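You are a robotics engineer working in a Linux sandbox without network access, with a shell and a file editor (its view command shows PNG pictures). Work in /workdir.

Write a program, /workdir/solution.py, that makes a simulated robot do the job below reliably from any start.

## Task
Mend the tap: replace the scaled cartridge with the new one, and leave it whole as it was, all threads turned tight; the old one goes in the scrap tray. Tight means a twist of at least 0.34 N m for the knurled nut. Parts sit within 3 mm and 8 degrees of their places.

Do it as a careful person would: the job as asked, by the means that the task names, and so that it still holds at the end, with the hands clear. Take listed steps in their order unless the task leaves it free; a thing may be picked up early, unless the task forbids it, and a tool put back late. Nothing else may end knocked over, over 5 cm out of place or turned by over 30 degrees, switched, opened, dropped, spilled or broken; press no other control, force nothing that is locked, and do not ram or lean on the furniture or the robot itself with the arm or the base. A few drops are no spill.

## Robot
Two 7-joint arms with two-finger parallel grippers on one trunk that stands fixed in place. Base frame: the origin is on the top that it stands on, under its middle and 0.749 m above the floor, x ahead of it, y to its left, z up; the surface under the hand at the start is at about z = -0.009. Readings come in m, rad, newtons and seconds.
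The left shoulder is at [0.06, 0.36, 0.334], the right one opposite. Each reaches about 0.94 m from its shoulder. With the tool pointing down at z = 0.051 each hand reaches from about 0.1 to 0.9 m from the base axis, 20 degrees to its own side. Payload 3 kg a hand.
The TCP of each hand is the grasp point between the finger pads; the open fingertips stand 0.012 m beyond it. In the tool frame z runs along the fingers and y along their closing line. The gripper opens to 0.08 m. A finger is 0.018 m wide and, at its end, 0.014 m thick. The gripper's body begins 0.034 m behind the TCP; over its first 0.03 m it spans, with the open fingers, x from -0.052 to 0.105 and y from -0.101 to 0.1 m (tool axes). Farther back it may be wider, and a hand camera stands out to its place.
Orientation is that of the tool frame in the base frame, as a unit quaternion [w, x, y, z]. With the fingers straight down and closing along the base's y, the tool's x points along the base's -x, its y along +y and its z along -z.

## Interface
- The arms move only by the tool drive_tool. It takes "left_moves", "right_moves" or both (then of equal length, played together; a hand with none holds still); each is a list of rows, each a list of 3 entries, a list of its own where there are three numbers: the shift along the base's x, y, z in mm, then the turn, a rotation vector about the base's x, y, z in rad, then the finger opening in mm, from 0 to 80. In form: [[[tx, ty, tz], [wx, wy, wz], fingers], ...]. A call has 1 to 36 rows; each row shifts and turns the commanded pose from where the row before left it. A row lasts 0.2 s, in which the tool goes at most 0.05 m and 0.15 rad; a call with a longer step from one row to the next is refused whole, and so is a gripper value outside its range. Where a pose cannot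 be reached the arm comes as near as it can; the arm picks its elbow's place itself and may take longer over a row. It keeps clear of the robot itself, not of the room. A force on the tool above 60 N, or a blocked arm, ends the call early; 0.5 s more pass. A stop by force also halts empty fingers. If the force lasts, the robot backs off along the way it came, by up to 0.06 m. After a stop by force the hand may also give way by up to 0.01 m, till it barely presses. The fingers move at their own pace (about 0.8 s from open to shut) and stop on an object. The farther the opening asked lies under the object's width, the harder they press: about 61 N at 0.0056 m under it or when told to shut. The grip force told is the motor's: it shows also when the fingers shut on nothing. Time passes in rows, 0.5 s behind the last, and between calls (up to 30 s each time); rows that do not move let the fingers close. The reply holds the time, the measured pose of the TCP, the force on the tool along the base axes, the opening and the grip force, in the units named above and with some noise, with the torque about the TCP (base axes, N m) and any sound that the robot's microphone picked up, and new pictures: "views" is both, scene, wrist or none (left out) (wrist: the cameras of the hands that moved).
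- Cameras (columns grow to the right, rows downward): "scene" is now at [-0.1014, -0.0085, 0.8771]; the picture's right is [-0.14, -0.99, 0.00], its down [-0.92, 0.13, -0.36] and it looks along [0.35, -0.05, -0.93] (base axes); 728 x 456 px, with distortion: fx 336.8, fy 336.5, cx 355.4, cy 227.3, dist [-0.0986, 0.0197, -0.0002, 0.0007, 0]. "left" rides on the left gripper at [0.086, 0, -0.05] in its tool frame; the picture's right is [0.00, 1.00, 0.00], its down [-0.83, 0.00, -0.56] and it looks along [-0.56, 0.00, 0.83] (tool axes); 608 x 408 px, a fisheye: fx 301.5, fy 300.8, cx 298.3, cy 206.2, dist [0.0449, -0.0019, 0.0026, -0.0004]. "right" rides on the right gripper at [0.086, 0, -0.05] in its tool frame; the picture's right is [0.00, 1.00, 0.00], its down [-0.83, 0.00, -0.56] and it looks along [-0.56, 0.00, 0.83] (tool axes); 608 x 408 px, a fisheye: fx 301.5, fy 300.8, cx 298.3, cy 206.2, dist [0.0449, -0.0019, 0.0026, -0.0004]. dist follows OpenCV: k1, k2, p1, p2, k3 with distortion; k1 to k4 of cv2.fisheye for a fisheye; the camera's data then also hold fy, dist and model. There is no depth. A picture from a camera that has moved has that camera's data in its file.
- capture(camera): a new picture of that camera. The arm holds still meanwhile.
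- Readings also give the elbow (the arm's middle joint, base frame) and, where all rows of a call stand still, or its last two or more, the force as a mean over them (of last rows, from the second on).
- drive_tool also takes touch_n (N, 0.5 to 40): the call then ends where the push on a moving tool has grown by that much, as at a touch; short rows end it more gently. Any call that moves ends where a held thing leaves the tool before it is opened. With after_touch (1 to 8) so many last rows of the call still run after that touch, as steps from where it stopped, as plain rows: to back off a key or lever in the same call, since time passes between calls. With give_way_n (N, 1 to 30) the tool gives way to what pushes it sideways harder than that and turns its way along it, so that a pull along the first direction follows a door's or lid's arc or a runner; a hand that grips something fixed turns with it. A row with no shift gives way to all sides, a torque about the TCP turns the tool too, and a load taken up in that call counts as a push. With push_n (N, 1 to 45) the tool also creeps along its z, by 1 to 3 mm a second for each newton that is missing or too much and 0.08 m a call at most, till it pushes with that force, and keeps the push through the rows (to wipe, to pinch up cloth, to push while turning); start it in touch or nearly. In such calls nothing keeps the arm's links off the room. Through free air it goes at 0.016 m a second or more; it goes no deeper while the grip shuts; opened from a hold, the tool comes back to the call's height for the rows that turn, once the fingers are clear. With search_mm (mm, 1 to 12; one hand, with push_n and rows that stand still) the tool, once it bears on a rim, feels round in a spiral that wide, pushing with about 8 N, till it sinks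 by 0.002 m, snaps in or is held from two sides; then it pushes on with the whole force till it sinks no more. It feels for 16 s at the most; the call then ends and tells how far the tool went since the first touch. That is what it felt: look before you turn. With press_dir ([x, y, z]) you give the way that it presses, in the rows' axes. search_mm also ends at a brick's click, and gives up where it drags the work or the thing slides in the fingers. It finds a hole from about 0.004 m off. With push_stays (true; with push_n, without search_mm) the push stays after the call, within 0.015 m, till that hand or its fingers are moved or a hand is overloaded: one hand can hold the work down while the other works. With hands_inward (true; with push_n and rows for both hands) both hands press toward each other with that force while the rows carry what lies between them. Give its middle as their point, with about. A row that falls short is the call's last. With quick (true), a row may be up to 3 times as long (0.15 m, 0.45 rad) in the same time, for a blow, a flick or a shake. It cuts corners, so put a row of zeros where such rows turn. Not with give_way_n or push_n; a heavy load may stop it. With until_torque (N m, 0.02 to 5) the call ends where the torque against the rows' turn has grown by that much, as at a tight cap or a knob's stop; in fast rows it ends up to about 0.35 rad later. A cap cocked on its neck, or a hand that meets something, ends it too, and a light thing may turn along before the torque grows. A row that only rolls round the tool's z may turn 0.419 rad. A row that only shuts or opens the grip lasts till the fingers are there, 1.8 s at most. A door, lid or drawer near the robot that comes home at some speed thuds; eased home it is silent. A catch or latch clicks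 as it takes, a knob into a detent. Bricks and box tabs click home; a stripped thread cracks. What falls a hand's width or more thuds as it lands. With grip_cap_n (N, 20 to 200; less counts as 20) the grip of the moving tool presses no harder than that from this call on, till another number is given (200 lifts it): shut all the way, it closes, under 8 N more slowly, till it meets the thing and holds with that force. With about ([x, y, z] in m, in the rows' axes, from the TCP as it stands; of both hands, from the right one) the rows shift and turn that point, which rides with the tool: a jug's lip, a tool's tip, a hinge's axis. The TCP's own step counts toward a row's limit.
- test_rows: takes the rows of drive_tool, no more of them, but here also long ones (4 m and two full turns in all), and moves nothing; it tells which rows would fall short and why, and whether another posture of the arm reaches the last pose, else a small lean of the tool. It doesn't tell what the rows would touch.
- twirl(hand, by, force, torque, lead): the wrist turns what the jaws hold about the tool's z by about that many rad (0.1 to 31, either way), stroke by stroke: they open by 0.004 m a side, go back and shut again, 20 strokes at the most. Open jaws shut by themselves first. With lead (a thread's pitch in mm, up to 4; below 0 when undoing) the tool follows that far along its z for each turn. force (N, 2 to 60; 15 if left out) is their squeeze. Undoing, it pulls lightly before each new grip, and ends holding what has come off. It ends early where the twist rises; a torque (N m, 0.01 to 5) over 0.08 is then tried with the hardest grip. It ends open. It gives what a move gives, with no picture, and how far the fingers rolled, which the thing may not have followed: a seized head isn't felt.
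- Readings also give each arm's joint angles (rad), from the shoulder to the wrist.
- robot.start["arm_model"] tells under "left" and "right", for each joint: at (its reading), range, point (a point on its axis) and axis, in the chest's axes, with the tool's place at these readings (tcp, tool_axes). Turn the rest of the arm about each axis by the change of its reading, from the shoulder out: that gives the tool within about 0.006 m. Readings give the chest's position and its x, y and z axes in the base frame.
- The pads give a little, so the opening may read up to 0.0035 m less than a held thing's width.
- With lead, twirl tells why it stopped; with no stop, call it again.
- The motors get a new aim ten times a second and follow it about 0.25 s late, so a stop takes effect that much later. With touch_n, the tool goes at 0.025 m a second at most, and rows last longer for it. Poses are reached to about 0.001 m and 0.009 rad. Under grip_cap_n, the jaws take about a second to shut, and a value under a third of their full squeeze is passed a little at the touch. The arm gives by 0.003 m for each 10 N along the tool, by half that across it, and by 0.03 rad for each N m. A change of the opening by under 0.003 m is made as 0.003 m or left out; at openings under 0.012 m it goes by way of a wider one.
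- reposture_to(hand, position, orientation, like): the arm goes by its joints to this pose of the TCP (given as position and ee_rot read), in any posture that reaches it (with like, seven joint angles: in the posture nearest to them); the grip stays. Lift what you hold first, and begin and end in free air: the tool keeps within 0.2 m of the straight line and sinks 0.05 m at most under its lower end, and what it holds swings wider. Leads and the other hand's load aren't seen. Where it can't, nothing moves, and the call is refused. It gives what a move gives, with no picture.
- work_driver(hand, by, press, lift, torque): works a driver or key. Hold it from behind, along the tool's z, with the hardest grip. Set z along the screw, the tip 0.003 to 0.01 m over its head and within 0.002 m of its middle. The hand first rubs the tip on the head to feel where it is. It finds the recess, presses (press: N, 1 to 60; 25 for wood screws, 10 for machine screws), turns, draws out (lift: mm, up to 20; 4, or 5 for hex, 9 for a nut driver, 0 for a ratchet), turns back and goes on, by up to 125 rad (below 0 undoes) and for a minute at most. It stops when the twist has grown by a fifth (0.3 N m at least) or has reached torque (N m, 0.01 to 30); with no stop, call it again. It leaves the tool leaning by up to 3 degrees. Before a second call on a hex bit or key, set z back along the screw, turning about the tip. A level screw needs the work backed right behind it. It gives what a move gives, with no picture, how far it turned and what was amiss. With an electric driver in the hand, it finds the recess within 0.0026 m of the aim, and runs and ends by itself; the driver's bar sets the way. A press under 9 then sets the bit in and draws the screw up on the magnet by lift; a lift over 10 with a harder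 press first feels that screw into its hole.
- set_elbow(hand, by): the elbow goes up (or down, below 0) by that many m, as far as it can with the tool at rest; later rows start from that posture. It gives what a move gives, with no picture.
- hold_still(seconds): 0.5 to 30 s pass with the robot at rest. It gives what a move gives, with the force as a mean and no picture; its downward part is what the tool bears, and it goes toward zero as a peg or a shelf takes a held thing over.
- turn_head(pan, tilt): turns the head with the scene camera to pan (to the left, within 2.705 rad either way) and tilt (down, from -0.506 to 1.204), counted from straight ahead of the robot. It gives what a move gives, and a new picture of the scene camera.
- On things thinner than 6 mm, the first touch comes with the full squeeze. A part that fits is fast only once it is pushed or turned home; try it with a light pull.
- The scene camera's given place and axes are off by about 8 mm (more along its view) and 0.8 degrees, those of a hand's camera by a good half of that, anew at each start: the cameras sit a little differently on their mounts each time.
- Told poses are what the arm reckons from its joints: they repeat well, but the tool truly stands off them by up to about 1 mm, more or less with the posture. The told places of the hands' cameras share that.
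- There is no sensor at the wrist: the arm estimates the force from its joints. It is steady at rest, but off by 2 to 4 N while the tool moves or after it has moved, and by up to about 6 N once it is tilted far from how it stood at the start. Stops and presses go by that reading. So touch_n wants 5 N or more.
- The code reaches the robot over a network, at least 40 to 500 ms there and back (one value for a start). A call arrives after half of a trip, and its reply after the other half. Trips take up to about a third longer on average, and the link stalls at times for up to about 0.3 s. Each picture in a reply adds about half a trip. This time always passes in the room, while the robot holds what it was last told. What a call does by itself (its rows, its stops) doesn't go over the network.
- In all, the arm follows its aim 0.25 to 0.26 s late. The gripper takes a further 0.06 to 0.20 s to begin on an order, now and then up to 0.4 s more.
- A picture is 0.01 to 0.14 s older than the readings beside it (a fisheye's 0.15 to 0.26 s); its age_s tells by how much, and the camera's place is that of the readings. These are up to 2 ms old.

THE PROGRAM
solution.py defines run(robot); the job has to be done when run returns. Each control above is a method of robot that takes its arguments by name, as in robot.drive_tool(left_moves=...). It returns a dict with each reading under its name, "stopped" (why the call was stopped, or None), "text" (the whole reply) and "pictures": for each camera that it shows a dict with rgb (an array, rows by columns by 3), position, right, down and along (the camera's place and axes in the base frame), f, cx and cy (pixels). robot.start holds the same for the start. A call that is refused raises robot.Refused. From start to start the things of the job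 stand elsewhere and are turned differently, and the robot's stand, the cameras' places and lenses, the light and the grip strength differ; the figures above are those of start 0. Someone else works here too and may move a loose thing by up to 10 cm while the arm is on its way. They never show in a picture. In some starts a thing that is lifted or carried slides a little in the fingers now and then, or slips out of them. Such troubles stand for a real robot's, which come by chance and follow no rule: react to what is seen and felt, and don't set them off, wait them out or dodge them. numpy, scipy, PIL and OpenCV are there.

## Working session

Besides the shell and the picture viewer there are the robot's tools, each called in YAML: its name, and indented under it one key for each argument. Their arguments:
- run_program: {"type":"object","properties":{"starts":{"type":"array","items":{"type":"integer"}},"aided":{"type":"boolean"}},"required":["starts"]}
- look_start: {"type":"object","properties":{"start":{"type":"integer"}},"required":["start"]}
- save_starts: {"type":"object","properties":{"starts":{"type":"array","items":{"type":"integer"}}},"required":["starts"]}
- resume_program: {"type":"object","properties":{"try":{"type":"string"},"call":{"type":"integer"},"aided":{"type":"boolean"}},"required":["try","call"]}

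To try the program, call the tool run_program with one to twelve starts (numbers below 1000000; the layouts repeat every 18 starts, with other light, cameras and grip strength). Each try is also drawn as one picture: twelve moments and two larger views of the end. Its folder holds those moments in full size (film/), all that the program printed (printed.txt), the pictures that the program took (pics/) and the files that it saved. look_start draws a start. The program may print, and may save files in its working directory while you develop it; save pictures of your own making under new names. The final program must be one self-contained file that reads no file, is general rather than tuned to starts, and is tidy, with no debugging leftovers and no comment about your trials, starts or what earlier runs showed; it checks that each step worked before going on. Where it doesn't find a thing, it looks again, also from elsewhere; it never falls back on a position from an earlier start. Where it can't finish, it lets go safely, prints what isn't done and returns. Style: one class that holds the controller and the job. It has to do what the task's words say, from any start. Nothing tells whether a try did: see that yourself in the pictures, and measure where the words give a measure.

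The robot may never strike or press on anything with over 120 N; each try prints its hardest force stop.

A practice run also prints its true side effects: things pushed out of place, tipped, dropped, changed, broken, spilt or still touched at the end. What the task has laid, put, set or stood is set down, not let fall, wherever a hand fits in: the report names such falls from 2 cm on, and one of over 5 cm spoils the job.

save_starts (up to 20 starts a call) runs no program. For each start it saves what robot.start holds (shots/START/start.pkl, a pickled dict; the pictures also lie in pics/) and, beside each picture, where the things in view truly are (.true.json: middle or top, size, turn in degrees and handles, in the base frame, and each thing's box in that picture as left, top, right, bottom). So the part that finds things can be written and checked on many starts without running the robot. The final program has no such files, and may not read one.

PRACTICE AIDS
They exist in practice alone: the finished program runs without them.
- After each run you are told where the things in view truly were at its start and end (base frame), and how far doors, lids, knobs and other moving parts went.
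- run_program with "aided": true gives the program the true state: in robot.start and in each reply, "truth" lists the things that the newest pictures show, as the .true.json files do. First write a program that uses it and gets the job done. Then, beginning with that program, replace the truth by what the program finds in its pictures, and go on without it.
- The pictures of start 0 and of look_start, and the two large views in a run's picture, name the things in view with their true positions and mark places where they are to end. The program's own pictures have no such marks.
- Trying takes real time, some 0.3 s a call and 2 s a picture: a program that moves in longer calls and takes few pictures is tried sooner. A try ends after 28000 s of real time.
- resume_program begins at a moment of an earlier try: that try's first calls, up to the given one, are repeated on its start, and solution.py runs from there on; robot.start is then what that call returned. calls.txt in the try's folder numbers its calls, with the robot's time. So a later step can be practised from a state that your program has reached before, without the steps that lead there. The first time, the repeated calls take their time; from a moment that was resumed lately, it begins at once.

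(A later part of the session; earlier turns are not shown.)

run_program:
  starts: [0,3,4,5,6,7,8,13,14,17]
  aided: true

```text
start 0: the program ran to its end; ended at 627 s after 322 calls; force stops 1, the hardest at 74 N; side effects: none; picture: runs/019_start0/film.png
truly, at the start (base frame, m): new cartridge middle [0.149, 0.172, 0.029], turned -23.0 degrees; tap lever middle [0.199, 0.005, 0.146], turned -85.0 degrees; dome cover middle [0.195, 0.039, 0.106], turned -85.0 degrees; scrap top [0.284, -0.26, -0.005], turned -102.0 degrees; mixer tap leaflet middle [0.381, 0.116, 0.132], turned -81.0 degrees
truly, at the end (base frame, m): new cartridge middle [0.196, 0.039, 0.111], turned 97.0 degrees; scald stop ring middle [0.196, 0.038, 0.117], turned -86.0 degrees; tap lever middle [0.422, -0.248, 0.008], turned -100.0 degrees; knurled nut middle [0.195, 0.039, 0.099], turned -108.0 degrees; dome cover middle [0.524, -0.199, 0.013], turned -100.0 degrees; scaled cartridge middle [0.276, -0.256, 0.033], turned -20.0 degrees; scrap top [0.284, -0.26, -0.005], turned -102.0 degrees; scrap tray middle [0.284, -0.26, 0.005], turned -102.0 degrees; mixer tap leaflet middle [0.381, 0.117, 0.132], turned -80.0 degrees
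er 0.68 [525.5, -199.8, -8.5, -100.1, 0.0] ('TRUE', [0.526, -0.199, 0.013], -0.009, -100.0, 0)
 601.6 pick>move [525.3, -200.0, 72.5] h79.8 l0.1 F[1.4, -0.6, 0.3] Tz0.01 w75.9 
 604.3 pick>lower>move [526.0, -200.1, 24.7] h80.3 l0.1 F[1.6, 0.4, -0.3] Tz0.02 w75.9 
 607.1 pick>set_fingers [525.5, -199.9, 24.5] h80.2 l0.4 F[0.9, 0.5, -0.3] Tz0.08 w48.8 
 607.9 look [525.5, -199.9, 24.5] h80.2 l0.4 F[0.9, 0.4, -0.3] Tz0.08 w48.8 
 609.2 lift_clear>rise>move [525.2, -200.1, 53.9] h80.2 l0.4 F[2.3, 0.6, -0.2] Tz-0.16 w48.8 
Trying again: the hand can't bring the dome cover to the tap in this grip
Trying again: the hand can't bring the dome cover to the tap in this grip
Giving up: the dome cover could not be brought to the tap. Not done: press the dome cover on; put the lever on
 611.3 withdraw>set_down>carry_over>travel [524.5, -200.2, 69.1] h80.2 l0.4 F[0.9, -1.4, -2.3] Tz-0.01 w48.8 ([-0.862, 0.812, 1.105, 2.321, -1.171, 0.782, -0.295], [])
 612.2 withdraw>set_down>check_grip>look [524.5, -199.9, 69.0] h80.2 l0.4 F[0.9, -1.1, -2.2] Tz-0.02 w48.8 
   match v63 dome cover 0.40 [525.2, -196.0, 34.0, -100.0, 0.1]
   fit v63 dome cover 0.51 [525.3, -195.9, 34.4, -100.0, 0.9] ('TRUE', [0.525, -0.199, 0.058], 0.035, -100.0, 0)
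   fit v63 dome cover 0.52 [525.2, -195.1, 34.1, -100.0, 1.1] ('TRUE', [0.525, -0.199, 0.058], 0.035, -100.0, 0)
   GRIP dome cover moved [-0. -0.  0.] turned [-0. -0. -0.]
 613.6 withdraw>set_down>move [524.0, -199.5, 36.0] h80.2 l0.4 F[-0.2, 1.9, -0.7] Tz0.00 w48.8 
 616.4 withdraw>set_down>lower>move [524.1, -199.8, 24.2] h80.2 l0.4 F[1.7, 1.2, 0.6] Tz0.00 w48.8 ['stopped in row 11 : the force on the tool changed by as much as was asked']
 617.4 withdraw>set_down>let_go>set_fingers [524.0, -199.8, 24.2] h80.2 l0.4 F[1.7, 1.2, 0.5] Tz0.00 w75.9 
 618.4 withdraw>set_down>let_go>rise>move [524.4, -200.1, 37.6] h80.2 l0.4 F[-0.4, 0.7, -0.7] Tz-0.11 w75.9 
 619.3 withdraw>set_down>let_go>look [524.3, -200.0, 37.5] h80.2 l0.4 F[-0.5, 0.7, -0.9] Tz-0.11 w75.9 
   match v64 dome cover 0.55 [524.1, -199.7, -9.1, -100.1, 0.0]
   fit v64 dome cover 0.70 [524.4, -200.1, -8.7, -100.1, 0.0] ('TRUE', [0.524, -0.199, 0.013], -0.009, -100.0, 0)
 621.1 withdraw>set_down>let_go>rise>move [523.7, -200.5, 86.0] h80.2 l0.4 F[1.3, 1.7, -1.4] Tz-0.09 w75.9 
 622.2 withdraw>set_fingers [523.8, -200.4, 85.9] h80.8 l0.4 F[1.6, 0.8, -0.5] Tz-0.12 w79.5 
 626.8 withdraw>rise>move [523.4, -200.2, 320.0] h80.8 l0.4 F[2.6, -0.4, -1.9] Tz-0.02 w79.5 
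cpu 52 s, pictures 65

start 3: the program ran to its end; ended at 268 s after 119 calls; force stops 0; side effects: none; picture: runs/019_start3/film.png
truly, at the start (base frame, m): new cartridge middle [0.172, 0.089, 0.038], turned -75.0 degrees; tap lever middle [0.26, 0.081, 0.158], turned -105.0 degrees; dome cover middle [0.269, 0.115, 0.116], turned -105.0 degrees; scrap top [0.159, -0.18, 0.002], turned -127.0 degrees; mixer tap leaflet middle [0.492, 0.125, 0.14], turned -107.0 degrees
truly, at the end (base frame, m): new cartridge middle [0.172, 0.089, 0.038], turned -75.0 degrees; scald stop ring middle [0.476, -0.265, 0.003], turned -101.0 degrees; tap lever middle [0.298, 0.236, 0.016], turned -160.0 degrees; knurled nut middle [0.269, 0.115, 0.115], turned 20.0 degrees; dome cover middle [0.396, -0.2, 0.021], turned -140.0 degrees; scaled cartridge middle [0.269, 0.115, 0.122], turned -103.0 degrees; scrap top [0.159, -0.18, 0.002], turned -127.0 degrees; mixer tap leaflet middle [0.492, 0.125, 0.14], turned -107.0 degrees; scrap tray middle [0.159, -0.18, 0.012], turned -127.0 degrees
et_fingers [268.7, 114.5, 127.6] h11.5 l0.4 F[0.8, -1.0, -0.8] Tz-0.02 w47.6 
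 212.3 pick>unscrew [268.3, 114.5, 128.7] h-148.0 l0.3 F[-0.6, -3.0, -3.8] Tz-0.08 w47.6 
 213.2 pick>unscrew [268.3, 114.5, 128.7] h-148.0 l0.3 F[1.5, 2.1, -13.2] Tz-0.10 w47.3 
 214.0 pick>unscrew [268.3, 114.5, 128.7] h-148.0 l0.3 F[0.2, -1.1, -5.6] Tz-0.13 w47.3 
 218.7 pick>unscrew>regrip_nut [268.5, 115.3, 130.7] h11.0 l0.3 F[1.7, -0.1, 0.2] Tz-0.06 w58.5 
 219.5 pick>unscrew>regrip_nut>move [268.3, 113.9, 128.3] h11.1 l0.3 F[1.8, 0.0, -0.2] Tz-0.05 w58.5 
 221.2 pick>unscrew>regrip_nut>set_fingers [268.3, 114.6, 128.3] h11.1 l0.4 F[2.0, -0.4, -0.8] Tz-0.03 w47.6 
 224.2 pick>unscrew [268.4, 114.7, 129.4] h-148.1 l0.3 F[0.3, -0.8, -0.5] Tz-0.06 w47.6 
 225.1 pick>unscrew [268.4, 114.1, 132.9] h-148.3 l0.3 F[0.0, -0.6, -0.4] Tz-0.04 w47.6 
 225.9 look [268.1, 114.2, 132.8] h-148.3 l0.3 F[0.0, -0.7, -0.6] Tz-0.02 w47.6 
 227.6 lift_clear>rise>move [269.2, 114.1, 185.5] h-148.4 l0.0 F[-0.4, -0.4, -1.2] Tz0.00 w10.9 ['stopped in row 5 : the held thing left the tool']
Trying again: the knurled nut slipped out of the fingers
 233.6 pick>approach>search>lookouts>travel [269.3, 114.1, 240.1] h31.1 l23.0 F[-0.6, 0.0, -0.1] Tz-0.03 w80.1 ([-0.25, -0.475, 1.503, 2.496, 0.497, 0.419, 0.344], [])
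 234.4 pick>approach>search>lookouts>look [269.4, 114.1, 240.3] h31.0 l22.9 F[-0.6, 0.0, -0.1] Tz-0.02 w80.1 
   match v21 knurled nut 0.22 [328.5, 174.5, -1.6, 0.0, 0.0]
Trying again: the hand can't get at the knurled nut
Trying again: the hand can't get at the knurled nut
Trying again: the hand can't get at the knurled nut
Trying again: the hand can't get at the knurled nut
Trying again: the hand can't get at the knurled nut
Trying again: the hand can't get at the knurled nut
Trying again: the hand can't get at the knurled nut
Trying again: the hand can't get at the knurled nut
Trying again: the hand can't get at the knurled nut
Trying again: the hand can't get at the knurled nut
Trying again: the hand can't get at the knurled nut
Giving up: the knurled nut could not be brought to the table. Not done: take the knurled nut off; put the old cartridge in the scrap tray; put the new cartridge in; screw the knurled nut tight; put the stop ring on; press the dome cover on; put the lever on
 265.4 withdraw>set_fingers [269.4, 114.1, 240.3] h31.0 l22.9 F[-0.6, 0.0, -0.1] Tz-0.01 w80.1 
 267.5 withdraw>rise>move [269.3, 114.2, 320.2] h31.2 l22.9 F[0.9, -1.2, -0.9] Tz0.00 w80.1 
cpu 399 s, pictures 22

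start 4: the program ran to its end; ended at 547 s after 292 calls; force stops 0; side effects: none; picture: runs/019_start4/film.png
truly, at the start (base frame, m): new cartridge middle [0.085, 0.171, 0.032], turned 148.0 degrees; tap lever middle [0.255, 0.117, 0.151], turned -82.0 degrees; dome cover middle [0.25, 0.151, 0.11], turned -82.0 degrees; scrap top [0.17, -0.088, -0.004], turned -115.0 degrees; mixer tap leaflet middle [0.545, 0.267, 0.126], turned -64.0 degrees
truly, at the end (base frame, m): tap lever middle [0.255, 0.117, 0.151], turned -81.0 degrees; dome cover middle [0.25, 0.151, 0.11], turned -82.0 degrees; scaled cartridge middle [0.17, -0.081, 0.035], turned -81.0 degrees; scrap top [0.17, -0.088, -0.004], turned -115.0 degrees; mixer tap leaflet middle [0.545, 0.267, 0.126], turned -64.0 degrees; scrap tray middle [0.17, -0.088, 0.006], turned -115.0 degrees
 511.8 pick>approach>look [347.9, 264.4, 71.1] h39.9 l0.1 F[3.0, -1.5, 0.9] Tz-0.05 w66.0 
   match v47 lever 0.68 [348.5, 264.1, -6.8, -140.1, 0.1]
   fit v47 lever 0.66 [348.6, 264.4, -6.8, -140.4, 0.2] ('TRUE', [0.321, 0.242, 0.01], -0.008, -141.0, 0)
 514.9 pick>move [349.2, 264.9, 56.7] h39.4 l0.5 F[-0.7, -2.0, 0.0] Tz0.19 w66.0 
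 517.5 pick>lower>move [348.2, 264.6, 9.1] h39.7 l0.2 F[0.4, -2.3, 1.1] Tz0.04 w66.0 
 519.2 pick>set_fingers [348.2, 264.6, 9.2] h39.7 l0.2 F[0.6, -2.2, 1.1] Tz0.05 w43.2 
 520.1 look [348.2, 264.6, 9.2] h39.7 l0.2 F[0.6, -2.4, 1.3] Tz0.05 w43.2 
 521.3 lift_clear>rise>move [348.1, 264.3, 37.6] h39.7 l0.2 F[-0.4, -0.9, -0.7] Tz0.05 w43.2 
 525.2 insert>carry_over>travel [249.0, 152.0, 189.0] h98.5 l0.3 F[0.9, -0.8, 0.3] Tz0.21 w43.2 ([0.553, 0.243, 0.668, 2.222, -0.218, 0.737, -0.349], [])
 526.0 insert>check_grip>look [248.9, 152.1, 189.5] h98.4 l0.3 F[1.1, -1.0, 0.1] Tz0.22 w43.2 
   match v49 lever 0.56 [249.1, 153.4, 173.5, -81.6, 0.3]
   fit v49 lever 0.56 [248.9, 151.9, 174.3, -81.3, 0.9] ('TRUE', [0.254, 0.117, 0.19], 0.172, -82.0, 1)
   fit v49 lever 0.58 [248.6, 153.8, 173.6, -81.3, 0.6] ('TRUE', [0.254, 0.117, 0.19], 0.172, -82.0, 1)
   GRIP lever moved [-0.  0.  0.] turned [-0.  0. -0.]
 527.0 insert>move [249.9, 151.5, 177.1] h96.5 l0.2 F[1.5, 0.6, 0.7] Tz0.03 w43.2 
 529.9 insert>lower>move [250.1, 152.0, 151.1] h96.3 l0.3 F[-0.3, -0.9, 1.6] Tz0.07 w43.2 ['stopped in row 10 : the force on the tool changed by as much as was asked']
 538.9 insert [249.9, 151.8, 151.0] h99.2 l0.3 F[0.8, -1.7, 0.8] Tz0.06 w43.2 ['the right tool went since the first touch: [-0.0001, -0.0002, 0.0]', 'stopped in row 3 : it sank and bears again, or is held from two sides']
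 539.9 insert>let_go>set_fingers [249.9, 151.7, 150.9] h99.2 l0.3 F[0.5, -1.6, 0.3] Tz0.05 w67.2 
 540.9 insert>let_go>rise>move [250.0, 151.7, 165.7] h99.2 l0.4 F[-0.4, -2.6, -1.8] Tz0.00 w67.2 
 541.7 insert>let_go>look [249.9, 151.7, 165.5] h99.2 l0.3 F[-0.4, -2.7, -1.5] Tz0.01 w67.2 
   match v50 lever 0.48 [250.3, 152.1, 134.1, -80.8, 0.2]
   fit v50 lever 0.54 [250.0, 151.9, 134.3, -81.1, 0.9] ('TRUE', [0.255, 0.117, 0.151], 0.131, -81.0, 2)
 543.6 insert>let_go>rise>move [249.3, 151.6, 213.7] h99.2 l0.3 F[2.1, -1.1, 1.3] Tz0.03 w67.2 
Done: put the lever on
 544.6 withdraw>set_fingers [249.3, 151.6, 213.5] h99.2 l0.3 F[1.9, -0.8, 1.4] Tz0.01 w80.0 
 547.0 withdraw>rise>move [249.6, 151.8, 319.7] h99.2 l0.3 F[-0.8, -1.6, 0.1] Tz0.01 w80.0 
cpu 40 s, pictures 51

start 5: the program ran to its end; ended at 105 s after 55 calls; force stops 0; side effects: none; picture: runs/019_start5/film.png
truly, at the start (base frame, m): new cartridge middle [0.242, 0.225, 0.038], turned -68.0 degrees; tap lever middle [0.255, 0.058, 0.16], turned -88.0 degrees; dome cover middle [0.253, 0.093, 0.118], turned -88.0 degrees; scrap top [0.265, -0.113, 0.001], turned -92.0 degrees; mixer tap leaflet middle [0.547, -0.026, 0.126], turned -74.0 degrees; scrap tray middle [0.265, -0.113, 0.011], turned -92.0 degrees
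truly, at the end (base frame, m): new cartridge middle [0.242, 0.225, 0.038], turned -68.0 degrees; scald stop ring middle [0.253, 0.093, 0.13], turned -88.0 degrees; tap lever middle [0.384, 0.248, 0.015], turned -3.0 degrees; knurled nut middle [0.253, 0.093, 0.111], turned -88.0 degrees; dome cover middle [0.381, -0.04, 0.021], turned -142.0 degrees; scaled cartridge middle [0.253, 0.093, 0.124], turned -88.0 degrees; scrap top [0.265, -0.113, 0.001], turned -92.0 degrees; mixer tap leaflet middle [0.547, -0.026, 0.126], turned -74.0 degrees; scrap tray middle [0.265, -0.113, 0.011], turned -92.0 degrees
  ]
  89.9 set_down>move [380.8, -41.3, 56.5] h39.8 l0.1 F[-0.1, -0.7, 0.4] Tz0.05 w54.1 
  93.3 set_down>lower>move [380.9, -40.5, 37.2] h40.2 l0.6 F[0.9, -0.6, -0.5] Tz0.07 w54.1 
  94.4 set_down>let_go>set_fingers [380.9, -40.6, 37.1] h40.2 l0.6 F[0.8, -0.5, -0.2] Tz0.06 w75.9 
  95.4 set_down>let_go>rise>move [380.7, -40.6, 50.8] h40.2 l0.6 F[-0.2, -0.3, -0.7] Tz-0.13 w75.9 
  96.2 set_down>let_go>look [380.9, -40.7, 50.6] h40.2 l0.6 F[-0.4, -0.2, -0.8] Tz-0.13 w75.9 
   match v13 dome cover 0.20 [368.0, -47.4, 7.7, -139.8, 0.0]
   fit v13 dome cover 0.22 [367.6, -47.0, 8.0, -139.8, 0.0] ('TRUE', [0.381, -0.04, 0.021], -0.003, -142.0, 0)
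  97.8 set_down>let_go>rise>move [380.4, -40.9, 99.0] h40.2 l0.6 F[0.3, 0.3, -2.0] Tz-0.28 w75.9 
  98.7 set_down>let_go>look [380.4, -40.8, 98.8] h40.2 l0.6 F[0.2, 0.2, -1.9] Tz-0.29 w75.9 
   match v14 dome cover 0.32 [377.4, -42.0, 7.7, -139.8, 0.0]
   fit v14 dome cover 0.20 [377.4, -42.5, 7.4, -139.8, 0.1] ('TRUE', [0.381, -0.04, 0.021], -0.003, -142.0, 0)
Trying again: the dome cover is not where it was let go
 101.1 pick>approach>search>lookouts>travel [379.4, -39.8, 240.8] h9.8 l23.2 F[0.9, 0.0, -1.3] Tz-0.28 w80.0 ([0.529, -0.257, 0.276, 2.71, -0.456, 0.379, 1.037], [])
 101.9 pick>approach>search>lookouts>look [379.4, -39.6, 240.5] h9.9 l23.2 F[0.5, 0.2, -1.6] Tz-0.30 w80.0 
   match v15 dome cover 0.09 [720.0, 576.0, 7.7, 0.0, 0.0]
Trying again: the hand can't get at the dome cover
Trying again: the hand can't get at the dome cover
Trying again: the hand can't get at the dome cover
Trying again: the hand can't get at the dome cover
Trying again: the hand can't get at the dome cover
Trying again: the hand can't get at the dome cover
Trying again: the hand can't get at the dome cover
Trying again: the hand can't get at the dome cover
Trying again: the hand can't get at the dome cover
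Trying again: the hand can't get at the dome cover
Trying again: the hand can't get at the dome cover
Giving up: the dome cover could not be brought to the table. Not done: take the dome cover off; measure the open tap; take the stop ring off; take the knurled nut off; put the old cartridge in the scrap tray; put the new cartridge in; screw the knurled nut tight; put the stop ring on; press the dome cover on; put the lever on
 103.0 withdraw>set_fingers [379.4, -39.6, 240.5] h9.9 l23.2 F[0.8, 0.1, -1.3] Tz-0.30 w80.0 
 105.0 withdraw>rise>move [379.5, -39.7, 320.7] h9.9 l23.1 F[0.3, 0.9, -1.6] Tz-0.32 w80.0 
cpu 25 s, pictures 16

start 6: the program ran to its end; ended at 786 s after 334 calls; force stops 0; side effects: none; picture: runs/019_start6/film.png
truly, at the start (base frame, m): new cartridge middle [0.105, 0.221, 0.037], turned -12.0 degrees; tap lever middle [0.247, 0.014, 0.153], turned -85.0 degrees; dome cover middle [0.244, 0.048, 0.113], turned -85.0 degrees; scrap top [0.359, -0.157, 0.003], turned -101.0 degrees; mixer tap leaflet middle [0.531, -0.01, 0.138], turned -84.0 degrees; scrap tray middle [0.359, -0.157, 0.013], turned -101.0 degrees
truly, at the end (base frame, m): tap lever middle [0.246, 0.014, 0.154], turned -87.0 degrees; dome cover middle [0.244, 0.048, 0.115], turned -85.0 degrees; scaled cartridge middle [0.351, -0.156, 0.041], turned -120.0 degrees; scrap top [0.359, -0.157, 0.003], turned -101.0 degrees; mixer tap leaflet middle [0.531, -0.01, 0.138], turned -84.0 degrees; scrap tray middle [0.359, -0.157, 0.013], turned -101.0 degrees
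49 [300.3, 201.6, -0.4, -80.0, 0.2] ('TRUE', [0.305, 0.169, 0.016], -0.001, -80.0, 0)
 749.7 pick>move [300.8, 201.5, 62.9] h99.8 l0.1 F[0.3, -1.0, 1.1] Tz-0.08 w65.8 
 752.6 pick>lower>move [299.4, 202.2, 15.1] h99.8 l0.1 F[0.8, -0.9, 1.2] Tz-0.01 w65.8 
 754.7 pick>set_fingers [299.3, 202.0, 15.1] h99.9 l0.5 F[-0.1, -0.3, 0.7] Tz0.06 w42.2 
 755.9 look [299.3, 202.0, 15.1] h99.8 l0.6 F[-0.2, -0.4, 0.6] Tz0.08 w42.2 
 757.7 lift_clear>rise>move [298.8, 201.5, 43.3] h99.8 l0.6 F[0.5, -0.1, -1.7] Tz-0.10 w42.2 
 762.0 insert>carry_over>travel [243.0, 49.8, 191.4] h95.1 l0.3 F[0.3, 0.7, -0.3] Tz0.00 w42.2 ([1.258, -0.059, -0.108, 2.55, -0.017, 0.656, -0.496], [])
 763.2 insert>check_grip>look [243.1, 48.9, 191.8] h95.1 l0.4 F[-0.1, 1.0, -0.7] Tz-0.07 w42.2 
   match v50 lever 0.60 [244.0, 50.2, 176.3, -84.9, 2.9]
   fit v50 lever 0.59 [243.4, 48.6, 176.5, -83.9, 0.6] ('TRUE', [0.246, 0.015, 0.193], 0.175, -84.0, 0)
   fit v50 lever 0.57 [243.8, 49.9, 176.1, -84.7, 2.8] ('TRUE', [0.246, 0.015, 0.193], 0.175, -84.0, 0)
   GRIP lever moved [ 0. -0. -0.] turned [-0.  0. -0.]
 764.7 insert>move [243.0, 48.9, 178.3] h93.1 l0.5 F[0.0, -0.1, -0.1] Tz-0.04 w42.2 
 766.9 insert>lower>move [244.3, 48.7, 168.2] h92.9 l0.3 F[2.2, -0.2, -1.4] Tz-0.01 w42.2 ['stopped in row 6 : the force on the tool changed by as much as was asked']
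 769.3 insert>lower>move [244.3, 48.9, 154.4] h92.9 l0.3 F[3.3, 0.6, -0.6] Tz0.05 w42.2 ['stopped in row 6 : the force on the tool changed by as much as was asked']
 775.4 insert [244.7, 48.6, 154.1] h91.9 l0.4 F[0.2, 1.4, -1.4] Tz0.03 w42.2 ['the right tool went since the first touch: [0.0004, -0.0004, 0.0001]', 'stopped in row 3 : it sank and bears again, or is held from two sides']
 776.9 insert>let_go>set_fingers [244.8, 48.7, 154.0] h91.9 l0.4 F[0.1, 0.7, 0.9] Tz-0.01 w66.2 
 778.4 insert>let_go>rise>move [244.7, 48.7, 167.9] h91.9 l0.4 F[0.1, -0.5, -0.5] Tz-0.05 w66.2 
 779.5 insert>let_go>look [244.7, 48.7, 167.7] h91.9 l0.4 F[0.1, -0.5, -0.6] Tz-0.05 w66.2 
   match v51 lever 0.44 [245.6, 48.2, 138.6, -88.0, 0.3]
   fit v51 lever 0.63 [245.0, 48.5, 138.9, -87.3, 1.5] ('TRUE', [0.246, 0.014, 0.154], 0.134, -87.0, 2)
 781.9 insert>let_go>rise>move [244.4, 48.3, 216.1] h91.9 l0.3 F[-0.6, 0.7, -0.6] Tz-0.19 w66.2 
Done: put the lever on
 783.3 withdraw>set_fingers [244.4, 48.4, 215.9] h91.9 l0.4 F[-0.6, 0.7, -0.6] Tz-0.20 w80.1 
 786.0 withdraw>rise>move [244.5, 48.3, 320.1] h91.9 l0.4 F[0.2, 0.9, -0.3] Tz-0.06 w80.1 
cpu 68 s, pictures 52

start 7: the program ran to its end; ended at 653 s after 333 calls; force stops 0; side effects: none; picture: runs/019_start7/film.png
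truly, at the start (base frame, m): new cartridge middle [0.324, 0.289, 0.03], turned -94.0 degrees; tap lever middle [0.254, 0.043, 0.153], turned -92.0 degrees; dome cover middle [0.255, 0.078, 0.111], turned -92.0 degrees; scrap top [0.167, -0.11, -0.006], turned -122.0 degrees; mixer tap leaflet middle [0.529, 0.001, 0.124], turned -82.0 degrees
truly, at the end (base frame, m): new cartridge middle [0.255, 0.078, 0.116], turned -92.0 degrees; tap lever middle [0.254, 0.043, 0.153], turned -92.0 degrees; dome cover middle [0.256, 0.078, 0.112], turned -92.0 degrees; scaled cartridge middle [0.158, -0.104, 0.034], turned -80.0 degrees; scrap top [0.167, -0.11, -0.006], turned -122.0 degrees; mixer tap leaflet middle [0.529, 0.001, 0.124], turned -82.0 degrees; scrap tray middle [0.167, -0.11, 0.003], turned -122.0 degrees
 135.5, -93.6, 2.0] ('TRUE', [0.254, 0.043, 0.153], 0.133, -92.0, 2)
 621.8 pick>move [254.9, 78.6, 199.4] h86.2 l0.1 F[-0.1, -1.7, -0.3] Tz0.01 w68.3 
 624.8 pick>lower>move [254.3, 78.5, 151.8] h86.7 l0.0 F[-0.6, -1.4, -0.4] Tz-0.16 w68.3 
 626.7 pick>set_fingers [254.5, 78.4, 151.9] h86.7 l0.1 F[-0.6, -1.6, -0.7] Tz-0.10 w44.5 
 627.7 look [254.5, 78.4, 151.9] h86.7 l0.1 F[-0.6, -1.7, -0.5] Tz-0.10 w44.5 
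 629.5 lift_clear>rise>move [254.0, 78.4, 191.8] h86.7 l0.1 F[-0.1, -1.2, -1.7] Tz-0.02 w44.5 
 631.5 insert>carry_over>travel [254.6, 78.6, 190.5] h88.1 l1.8 F[0.3, -1.1, -1.6] Tz0.09 w44.5 ([-0.044, 0.072, 1.199, 2.443, -0.155, 0.686, -0.262], [])
 632.5 insert>check_grip>look [254.4, 79.5, 190.8] h88.1 l1.8 F[0.3, -1.0, -1.5] Tz0.09 w44.5 
   match v51 lever 0.45 [254.7, 81.1, 175.4, -91.9, 6.0]
   fit v51 lever 0.41 [254.7, 79.4, 174.7, -91.8, 0.5] ('TRUE', [0.255, 0.044, 0.193], 0.173, -90.0, 2)
   fit v51 lever 0.47 [254.6, 81.2, 175.5, -91.8, 5.9] ('TRUE', [0.255, 0.044, 0.193], 0.173, -90.0, 2)
   GRIP lever moved [ 0.  0. -0.] turned [-0.  0.  0.]
 633.9 insert>move [254.8, 77.6, 179.3] h91.2 l2.3 F[-0.1, -1.9, -1.6] Tz0.04 w44.5 
 635.8 insert>lower>move [254.4, 78.6, 167.1] h91.0 l2.3 F[-0.2, -3.0, 1.4] Tz0.00 w44.5 ['stopped in row 6 : the force on the tool changed by as much as was asked']
 637.0 insert>lower>move [254.3, 78.6, 167.0] h91.0 l2.3 F[-0.7, -2.8, 1.5] Tz0.04 w44.5 ['stopped in row 2 : the force on the tool changed by as much as was asked']
 643.5 insert [254.9, 78.6, 152.0] h88.1 l1.6 F[-0.8, -0.9, 0.3] Tz0.10 w44.5 ['the right tool went since the first touch: [0.0005, -0.0001, -0.0152]', 'stopped in row 3 : it sank and bears again, or is held from two sides']
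 644.9 insert>let_go>set_fingers [254.9, 78.5, 151.9] h88.1 l1.4 F[-1.0, -1.1, -0.1] Tz0.10 w68.3 
 646.1 insert>let_go>rise>move [254.1, 78.9, 165.3] h88.1 l1.4 F[-0.2, -0.4, -1.5] Tz-0.01 w68.3 
 647.0 insert>let_go>look [254.1, 78.9, 165.3] h88.1 l1.4 F[-0.2, -0.4, -1.4] Tz-0.01 w68.3 
   match v52 lever 0.37 [254.9, 78.4, 134.7, -92.2, 0.9]
   fit v52 lever 0.47 [254.6, 78.8, 135.1, -91.7, 0.2] ('TRUE', [0.254, 0.043, 0.153], 0.133, -92.0, 2)
 649.1 insert>let_go>rise>move [254.8, 78.8, 214.2] h88.2 l1.4 F[-0.9, -0.7, -1.2] Tz-0.01 w68.3 
Done: put the lever on
 650.3 withdraw>set_fingers [254.8, 78.6, 213.9] h88.1 l1.4 F[-0.9, -0.7, -1.2] Tz0.00 w79.9 
 652.9 withdraw>rise>move [254.9, 78.5, 320.4] h88.1 l1.5 F[-0.7, -1.8, -1.0] Tz-0.15 w79.9 
cpu 48 s, pictures 53

start 8: the program ran to its end; ended at 521 s after 240 calls; force stops 0; side effects: none; picture: runs/019_start8/film.png
truly, at the start (base frame, m): new cartridge middle [0.112, 0.085, 0.037], turned 61.0 degrees; tap lever middle [0.236, -0.027, 0.161], turned -105.0 degrees; dome cover middle [0.245, 0.008, 0.118], turned -105.0 degrees; scrap top [0.087, -0.159, 0.0], turned -76.0 degrees; mixer tap leaflet middle [0.495, -0.163, 0.122], turned -109.0 degrees
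truly, at the end (base frame, m): new cartridge middle [0.245, 0.007, 0.123], turned -104.0 degrees; scald stop ring middle [0.245, 0.007, 0.13], turned -105.0 degrees; tap lever middle [0.274, 0.118, 0.015], turned -80.0 degrees; knurled nut middle [0.245, 0.008, 0.111], turned -71.0 degrees; dome cover middle [0.332, 0.162, 0.02], turned -119.0 degrees; scaled cartridge middle [0.08, -0.136, 0.041], turned 80.0 degrees; scrap top [0.087, -0.159, 0.0], turned -76.0 degrees; mixer tap leaflet middle [0.495, -0.163, 0.122], turned -109.0 degrees
 501.7 insert [244.6, 7.1, 137.9] h115.2 l0.2 F[-0.1, 1.9, -0.9] Tz0.26 w34.9 ['the right tool went since the first touch: [0.0001, -0.0011, -0.0001]', 'stopped in row 3 : it sank and bears again, or is held from two sides']
 503.1 insert>let_go>set_fingers [244.6, 7.1, 137.9] h115.2 l0.2 F[-0.3, 0.9, -0.5] Tz0.25 w58.9 
 504.5 insert>let_go>rise>move [244.8, 6.8, 151.6] h115.2 l0.2 F[-0.5, 1.0, -1.0] Tz-0.03 w58.9 
 505.6 insert>let_go>look [244.9, 6.8, 151.5] h115.2 l0.2 F[-0.5, 1.1, -1.2] Tz-0.03 w58.9 
   match v39 stop ring 0.58 [244.4, 6.7, 124.7, -104.8, 0.2]
   fit v39 stop ring 0.63 [244.8, 7.1, 124.5, -104.8, 0.3] ('TRUE', [0.245, 0.007, 0.13], 0.125, -105.0, 0)
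 507.8 insert>let_go>rise>move [244.5, 6.8, 199.6] h115.2 l0.2 F[-0.2, 0.7, -0.5] Tz-0.09 w58.9 
Done: put the stop ring on
 511.3 pick>approach>go_above>travel [380.4, 103.2, 96.1] h79.7 l0.2 F[-1.9, -0.3, -0.4] Tz0.17 w78.7 ([0.668, 0.443, 0.286, 2.164, -0.229, 0.565, -0.267], [])
 512.4 pick>approach>look [380.4, 103.0, 96.5] h79.8 l0.2 F[-1.4, 0.4, -0.2] Tz0.14 w78.7 
   match v40 dome cover 0.02 [377.1, 109.9, -2.6, -120.0, 0.0]
   fit v40 dome cover 0.05 [375.8, 109.8, -2.6, -120.0, 0.0] ('TRUE', [0.332, 0.162, 0.02], -0.004, -119.0, 0)
 516.0 pick>approach>search>lookouts>travel [380.8, 102.7, 240.3] h20.2 l22.9 F[-1.1, 0.0, -1.6] Tz0.08 w78.7 ([0.895, 0.063, 0.079, 2.344, -0.541, 0.459, 1.079], [])
 517.1 pick>approach>search>lookouts>look [380.7, 102.9, 239.9] h20.3 l22.9 F[-1.2, 0.3, -1.5] Tz0.05 w78.7 
   match v41 dome cover 0.07 [771.0, 616.0, -3.9, 0.0, 0.0]
Trying again: the hand can't get at the dome cover
Trying again: the hand can't get at the dome cover
Trying again: the hand can't get at the dome cover
Trying again: the hand can't get at the dome cover
Trying again: the hand can't get at the dome cover
Trying again: the hand can't get at the dome cover
Trying again: the hand can't get at the dome cover
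Trying again: the hand can't get at the dome cover
Trying again: the hand can't get at the dome cover
Trying again: the hand can't get at the dome cover
Trying again: the hand can't get at the dome cover
Trying again: the hand can't get at the dome cover
Giving up: the dome cover could not be brought to the tap. Not done: press the dome cover on; put the lever on
 518.5 withdraw>set_fingers [380.7, 102.9, 239.9] h20.3 l22.9 F[-1.1, 0.2, -1.5] Tz0.05 w78.7 
 520.9 withdraw>rise>move [380.3, 102.8, 319.7] h20.3 l22.9 F[-1.0, 1.0, -0.9] Tz-0.19 w78.7 
cpu 38 s, pictures 42

start 13: the program ran to its end; ended at 786 s after 409 calls; force stops 1, the hardest at 82 N; side effects: mt dome is still touched; picture: runs/019_start13/film.png
truly, at the start (base frame, m): new cartridge middle [0.353, -0.048, 0.035], turned 175.0 degrees; tap lever middle [0.249, -0.023, 0.155], turned -94.0 degrees; dome cover middle [0.251, 0.012, 0.114], turned -94.0 degrees; scrap top [0.272, -0.143, -0.001], turned -97.0 degrees; mixer tap leaflet middle [0.511, 0.027, 0.123], turned -102.0 degrees
truly, at the end (base frame, m): new cartridge middle [0.252, 0.012, 0.119], turned -93.0 degrees; scald stop ring middle [0.252, 0.012, 0.125], turned -87.0 degrees; tap lever middle [0.282, 0.123, 0.013], turned -63.0 degrees; knurled nut middle [0.251, 0.012, 0.107], turned -137.0 degrees; dome cover middle [0.349, 0.212, 0.024], turned -60.0 degrees; scaled cartridge middle [0.271, -0.146, 0.039], turned -100.0 degrees; scrap top [0.272, -0.143, -0.001], turned -97.0 degrees; mixer tap leaflet middle [0.511, 0.027, 0.123], turned -102.0 degrees; scrap tray middle [0.272, -0.143, 0.009], turned -97.0 degrees
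.4 F[0.5, -0.9, -1.5] Tz0.01 w52.6 
 774.4 set_down>carry_over>travel [352.2, 208.1, 71.1] h119.9 l19.4 F[0.6, -0.8, -0.9] Tz-0.10 w52.6 ([0.531, 0.705, 0.532, 1.986, -0.065, 0.386, -1.105], [])
 775.2 set_down>check_grip>look [352.1, 208.3, 70.9] h119.9 l19.4 F[0.7, -0.8, -1.1] Tz-0.10 w52.6 
   match v80 dome cover 0.34 [346.7, 219.0, 36.7, -60.2, 0.1]
   fit v80 dome cover 0.22 [348.5, 215.1, 37.6, -60.1, 0.5] ('TRUE', [0.348, 0.212, 0.056], 0.027, -60.0, 15)
   fit v80 dome cover 0.22 [346.8, 219.4, 36.7, -60.2, 1.5] ('TRUE', [0.348, 0.212, 0.056], 0.027, -60.0, 15)
   GRIP dome cover moved [-0.  0. -0.] turned [0. 0. 0.]
 776.7 set_down>move [351.1, 208.4, 39.5] h120.4 l19.3 F[-0.2, -2.0, 7.3] Tz0.04 w52.6 
 778.0 set_down>lower>move [351.0, 208.5, 38.9] h120.3 l19.7 F[1.5, -0.7, 2.2] Tz0.21 w52.6 ['stopped in row 3 : the force on the tool changed by as much as was asked']
 779.1 set_down>lower>move [351.2, 208.6, 38.9] h120.3 l19.7 F[1.3, -0.8, 2.8] Tz0.22 w52.6 ['stopped in row 2 : the force on the tool changed by as much as was asked']
Trying again: something is in the way under the dome cover
Giving up: the dome cover could not be brought to the tap. Not done: press the dome cover on; put the lever on
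 780.1 withdraw>lift_clear>rise>move [350.5, 208.5, 55.6] h120.3 l19.7 F[1.1, -1.4, -1.0] Tz0.13 w52.6 
 781.3 withdraw>set_down>carry_over>travel [352.0, 207.7, 70.9] h119.9 l19.2 F[1.0, -0.9, 0.6] Tz0.18 w52.6 ([0.529, 0.707, 0.534, 1.984, -0.075, 0.389, -1.098], [])
 782.1 withdraw>set_down>check_grip>look [352.1, 207.9, 70.9] h119.9 l19.4 F[1.1, -1.0, 0.8] Tz0.18 w52.6 
   match v81 dome cover 0.34 [346.7, 218.5, 36.6, -60.2, 0.2]
   fit v81 dome cover 0.22 [348.3, 215.7, 37.3, -60.2, 0.6] ('TRUE', [0.349, 0.212, 0.056], 0.028, -60.0, 13)
   fit v81 dome cover 0.23 [347.4, 218.2, 36.5, -60.3, 0.8] ('TRUE', [0.349, 0.212, 0.056], 0.028, -60.0, 13)
   GRIP dome cover moved [-0.  0. -0.] turned [ 0. -0.  0.]
 783.5 withdraw>set_down>move [352.1, 208.9, 38.3] h120.0 l19.3 F[0.1, -0.6, 1.7] Tz0.00 w52.6 
 784.8 withdraw>set_down>lower>move [352.4, 208.4, 38.3] h119.9 l19.2 F[1.1, -1.2, 1.9] Tz0.13 w52.6 ['stopped in row 3 : the force on the tool changed by as much as was asked']
 786.2 withdraw>set_down>lower>move [352.2, 208.6, 38.0] h119.9 l19.2 F[1.0, -0.8, 1.3] Tz0.19 w52.6 ['stopped in row 4 : the force on the tool changed by as much as was asked']
Not done: take the hand clear (something is in the way under the dome cover)
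cpu 44 s, pictures 82

start 14: the program ran to its end; ended at 164 s after 96 calls; force stops 0; side effects: none; picture: runs/019_start14/film.png
truly, at the start (base frame, m): new cartridge middle [0.441, 0.164, 0.042], turned -113.0 degrees; tap lever middle [0.264, 0.039, 0.172], turned -100.0 degrees; dome cover middle [0.271, 0.076, 0.127], turned -100.0 degrees; scrap top [0.298, -0.189, 0.003], turned -65.0 degrees; mixer tap leaflet middle [0.595, -0.047, 0.141], turned -106.0 degrees; scrap tray middle [0.298, -0.189, 0.013], turned -65.0 degrees
truly, at the end (base frame, m): new cartridge middle [0.441, 0.164, 0.042], turned -113.0 degrees; scald stop ring middle [0.271, 0.076, 0.139], turned -100.0 degrees; tap lever middle [0.324, 0.197, 0.018], turned -81.0 degrees; dome cover middle [0.271, 0.076, 0.127], turned -100.0 degrees; scaled cartridge middle [0.271, 0.076, 0.133], turned -100.0 degrees; scrap top [0.298, -0.189, 0.003], turned -65.0 degrees; mixer tap leaflet middle [0.595, -0.047, 0.141], turned -106.0 degrees; scrap tray middle [0.298, -0.189, 0.013], turned -65.0 degrees
.4] h100.7 l0.5 F[-1.7, 1.0, 0.0] Tz-0.06 w80.0 ['stopped in row 2 : the force on the tool changed by as much as was asked']
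 144.9 pick>rise>move [269.7, 75.9, 190.7] h100.7 l0.0 F[-0.1, 1.3, -3.6] Tz-0.14 w80.0 
Trying again: the hand met something on its way down to the dome cover
 145.8 pick>approach>look [269.7, 76.1, 190.6] h100.7 l0.0 F[-0.2, 1.3, -3.5] Tz-0.15 w80.0 
   match v19 dome cover 0.47 [270.2, 76.8, 91.8, -99.4, 0.7]
   fit v19 dome cover 0.61 [270.3, 76.8, 92.6, -99.4, 1.2] ('TRUE', [0.271, 0.076, 0.127], 0.102, -100.0, 0)
 146.9 pick>move [270.9, 76.3, 182.2] h100.7 l0.0 F[-1.4, -1.8, 0.4] Tz0.14 w80.0 
 149.6 pick>lower>move [271.7, 75.8, 141.3] h100.2 l0.0 F[-2.8, -0.3, -0.9] Tz0.00 w80.0 ['stopped in row 10 : the force on the tool changed by as much as was asked']
 150.7 pick>lower>move [271.6, 76.0, 141.3] h100.2 l0.0 F[-2.8, 1.1, 0.3] Tz-0.07 w80.0 ['stopped in row 2 : the force on the tool changed by as much as was asked']
 152.3 pick>rise>move [271.0, 75.6, 191.1] h100.2 l0.0 F[0.1, 0.7, -2.8] Tz-0.17 w80.0 
Trying again: the hand met something on its way down to the dome cover
 153.3 pick>approach>look [271.1, 75.7, 191.0] h100.2 l0.0 F[0.1, 0.7, -2.7] Tz-0.17 w80.0 
   match v20 dome cover 0.48 [270.3, 76.8, 91.2, -99.4, 1.2]
   fit v20 dome cover 0.56 [270.3, 76.8, 91.0, -99.4, 0.5] ('TRUE', [0.271, 0.076, 0.127], 0.102, -100.0, 0)
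 154.4 pick>move [270.1, 76.3, 181.6] h100.7 l0.0 F[-2.1, 0.1, 0.3] Tz-0.01 w80.0 
 157.1 pick>lower>move [272.1, 76.4, 141.1] h100.6 l0.0 F[-0.4, -1.6, 0.6] Tz-0.09 w80.0 ['stopped in row 10 : the force on the tool changed by as much as was asked']
 158.2 pick>lower>move [272.0, 76.7, 141.1] h100.7 l0.0 F[-0.3, 0.1, 0.5] Tz-0.02 w80.0 ['stopped in row 2 : the force on the tool changed by as much as was asked']
 159.8 pick>rise>move [271.2, 76.0, 191.5] h100.7 l0.0 F[-0.7, -1.0, -1.5] Tz-0.19 w80.0 
Trying again: the hand met something on its way down to the dome cover
Giving up: the dome cover could not be brought to the table. Not done: take the dome cover off; measure the open tap; take the stop ring off; take the knurled nut off; put the old cartridge in the scrap tray; put the new cartridge in; screw the knurled nut tight; put the stop ring on; press the dome cover on; put the lever on
 160.7 withdraw>set_fingers [271.2, 76.1, 191.3] h100.7 l0.0 F[-0.7, -1.1, -1.5] Tz-0.19 w80.0 
 163.6 withdraw>rise>move [271.3, 76.3, 320.0] h100.7 l0.0 F[-1.4, -0.5, -1.7] Tz-0.27 w80.0 
cpu 25 s, pictures 21

start 17: the program ran to its end; ended at 589 s after 301 calls; force stops 0; side effects: none; picture: runs/019_start17/film.png
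truly, at the start (base frame, m): new cartridge middle [0.321, -0.13, 0.038], turned -159.0 degrees; tap lever middle [0.23, -0.067, 0.158], turned -99.0 degrees; dome cover middle [0.236, -0.033, 0.117], turned -99.0 degrees; scrap top [0.093, -0.15, 0.003], turned -95.0 degrees; mixer tap leaflet middle [0.519, -0.075, 0.13], turned -88.0 degrees
truly, at the end (base frame, m): new cartridge middle [0.236, -0.032, 0.122], turned -96.0 degrees; tap lever middle [0.232, -0.067, 0.158], turned -96.0 degrees; dome cover middle [0.236, -0.033, 0.118], turned -99.0 degrees; scaled cartridge middle [0.091, -0.148, 0.042], turned 60.0 degrees; scrap top [0.093, -0.15, 0.003], turned -95.0 degrees; scrap tray middle [0.093, -0.15, 0.013], turned -95.0 degrees; mixer tap leaflet middle [0.519, -0.075, 0.13], turned -88.0 degrees
 -99.1, 1.0] ('TRUE', [0.232, -0.067, 0.158], 0.138, -97.0, 2)
 560.7 pick>move [235.5, -33.0, 206.0] h81.1 l0.3 F[1.8, -2.6, 1.0] Tz0.13 w67.3 
 563.3 pick>lower>move [235.6, -32.2, 158.3] h81.1 l0.1 F[2.9, -2.2, 1.7] Tz0.09 w67.3 
 565.2 pick>set_fingers [235.9, -32.5, 158.3] h80.8 l0.4 F[2.6, -1.1, 0.0] Tz-0.04 w43.3 
 566.1 look [235.9, -32.5, 158.3] h80.8 l0.4 F[2.7, -1.2, -0.1] Tz-0.03 w43.3 
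 567.5 lift_clear>rise>move [235.6, -32.8, 196.3] h80.8 l0.5 F[1.6, -1.8, -2.9] Tz-0.02 w43.3 
 568.5 insert>carry_over>travel [235.7, -31.6, 195.2] h80.8 l1.0 F[3.6, -1.2, -0.6] Tz-0.01 w43.3 ([0.572, -0.34, 0.559, 2.791, 0.274, 0.649, -0.524], [])
 569.5 insert>check_grip>look [235.7, -31.7, 195.2] h80.7 l1.0 F[3.7, -1.2, -0.7] Tz-0.01 w43.3 
   match v50 lever 0.47 [237.4, -21.5, 176.0, -98.9, 6.0]
   fit v50 lever 0.39 [235.7, -32.2, 180.0, -98.9, 0.9] ('TRUE', [0.232, -0.066, 0.195], 0.175, -97.0, 2)
   fit v50 lever 0.48 [237.7, -20.9, 175.8, -98.7, 6.4] ('TRUE', [0.232, -0.066, 0.195], 0.175, -97.0, 2)
   GRIP lever moved [ 0. -0.  0.] turned [-0.  0.  0.]
 570.6 insert>move [235.6, -32.9, 183.3] h83.8 l0.9 F[2.2, -2.1, -0.7] Tz0.12 w43.3 
 572.5 insert>lower>move [235.7, -32.9, 170.2] h83.7 l0.9 F[0.0, 0.9, -1.6] Tz0.01 w43.3 ['stopped in row 6 : the force on the tool changed by as much as was asked']
 573.6 insert>lower>move [235.7, -32.8, 169.8] h83.7 l0.8 F[0.7, 0.6, -0.5] Tz-0.01 w43.3 ['stopped in row 2 : the force on the tool changed by as much as was asked']
 580.2 insert [235.7, -32.5, 158.4] h82.8 l1.0 F[2.4, -2.1, 1.7] Tz0.02 w43.3 ['the right tool went since the first touch: [0.0001, 0.0003, -0.0114]', 'stopped in row 3 : it sank and bears again, or is held from two sides']
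 581.3 insert>let_go>set_fingers [235.7, -32.5, 158.3] h82.8 l1.0 F[2.5, -1.5, 0.6] Tz0.02 w67.3 
 582.3 insert>let_go>rise>move [236.0, -32.7, 172.2] h82.8 l1.0 F[2.4, -4.2, -2.5] Tz-0.10 w67.3 
 583.2 insert>let_go>look [236.0, -32.7, 172.0] h82.8 l1.0 F[2.5, -4.2, -2.4] Tz-0.11 w67.3 
   match v51 lever 0.48 [235.6, -33.1, 136.6, -97.0, 1.0]
   fit v51 lever 0.56 [235.6, -33.1, 136.1, -96.8, 1.1] ('TRUE', [0.232, -0.067, 0.158], 0.138, -96.0, 2)
 585.0 insert>let_go>rise>move [235.5, -32.8, 220.2] h82.8 l1.0 F[3.3, -2.2, -2.3] Tz-0.15 w67.3 
Done: put the lever on
 586.1 withdraw>set_fingers [235.5, -32.8, 220.0] h82.8 l1.0 F[3.3, -2.2, -2.3] Tz-0.15 w80.0 
 588.5 withdraw>rise>move [235.7, -33.0, 320.5] h82.9 l1.0 F[1.9, -1.5, -1.3] Tz-0.06 w80.0 
cpu 52 s, pictures 52
```

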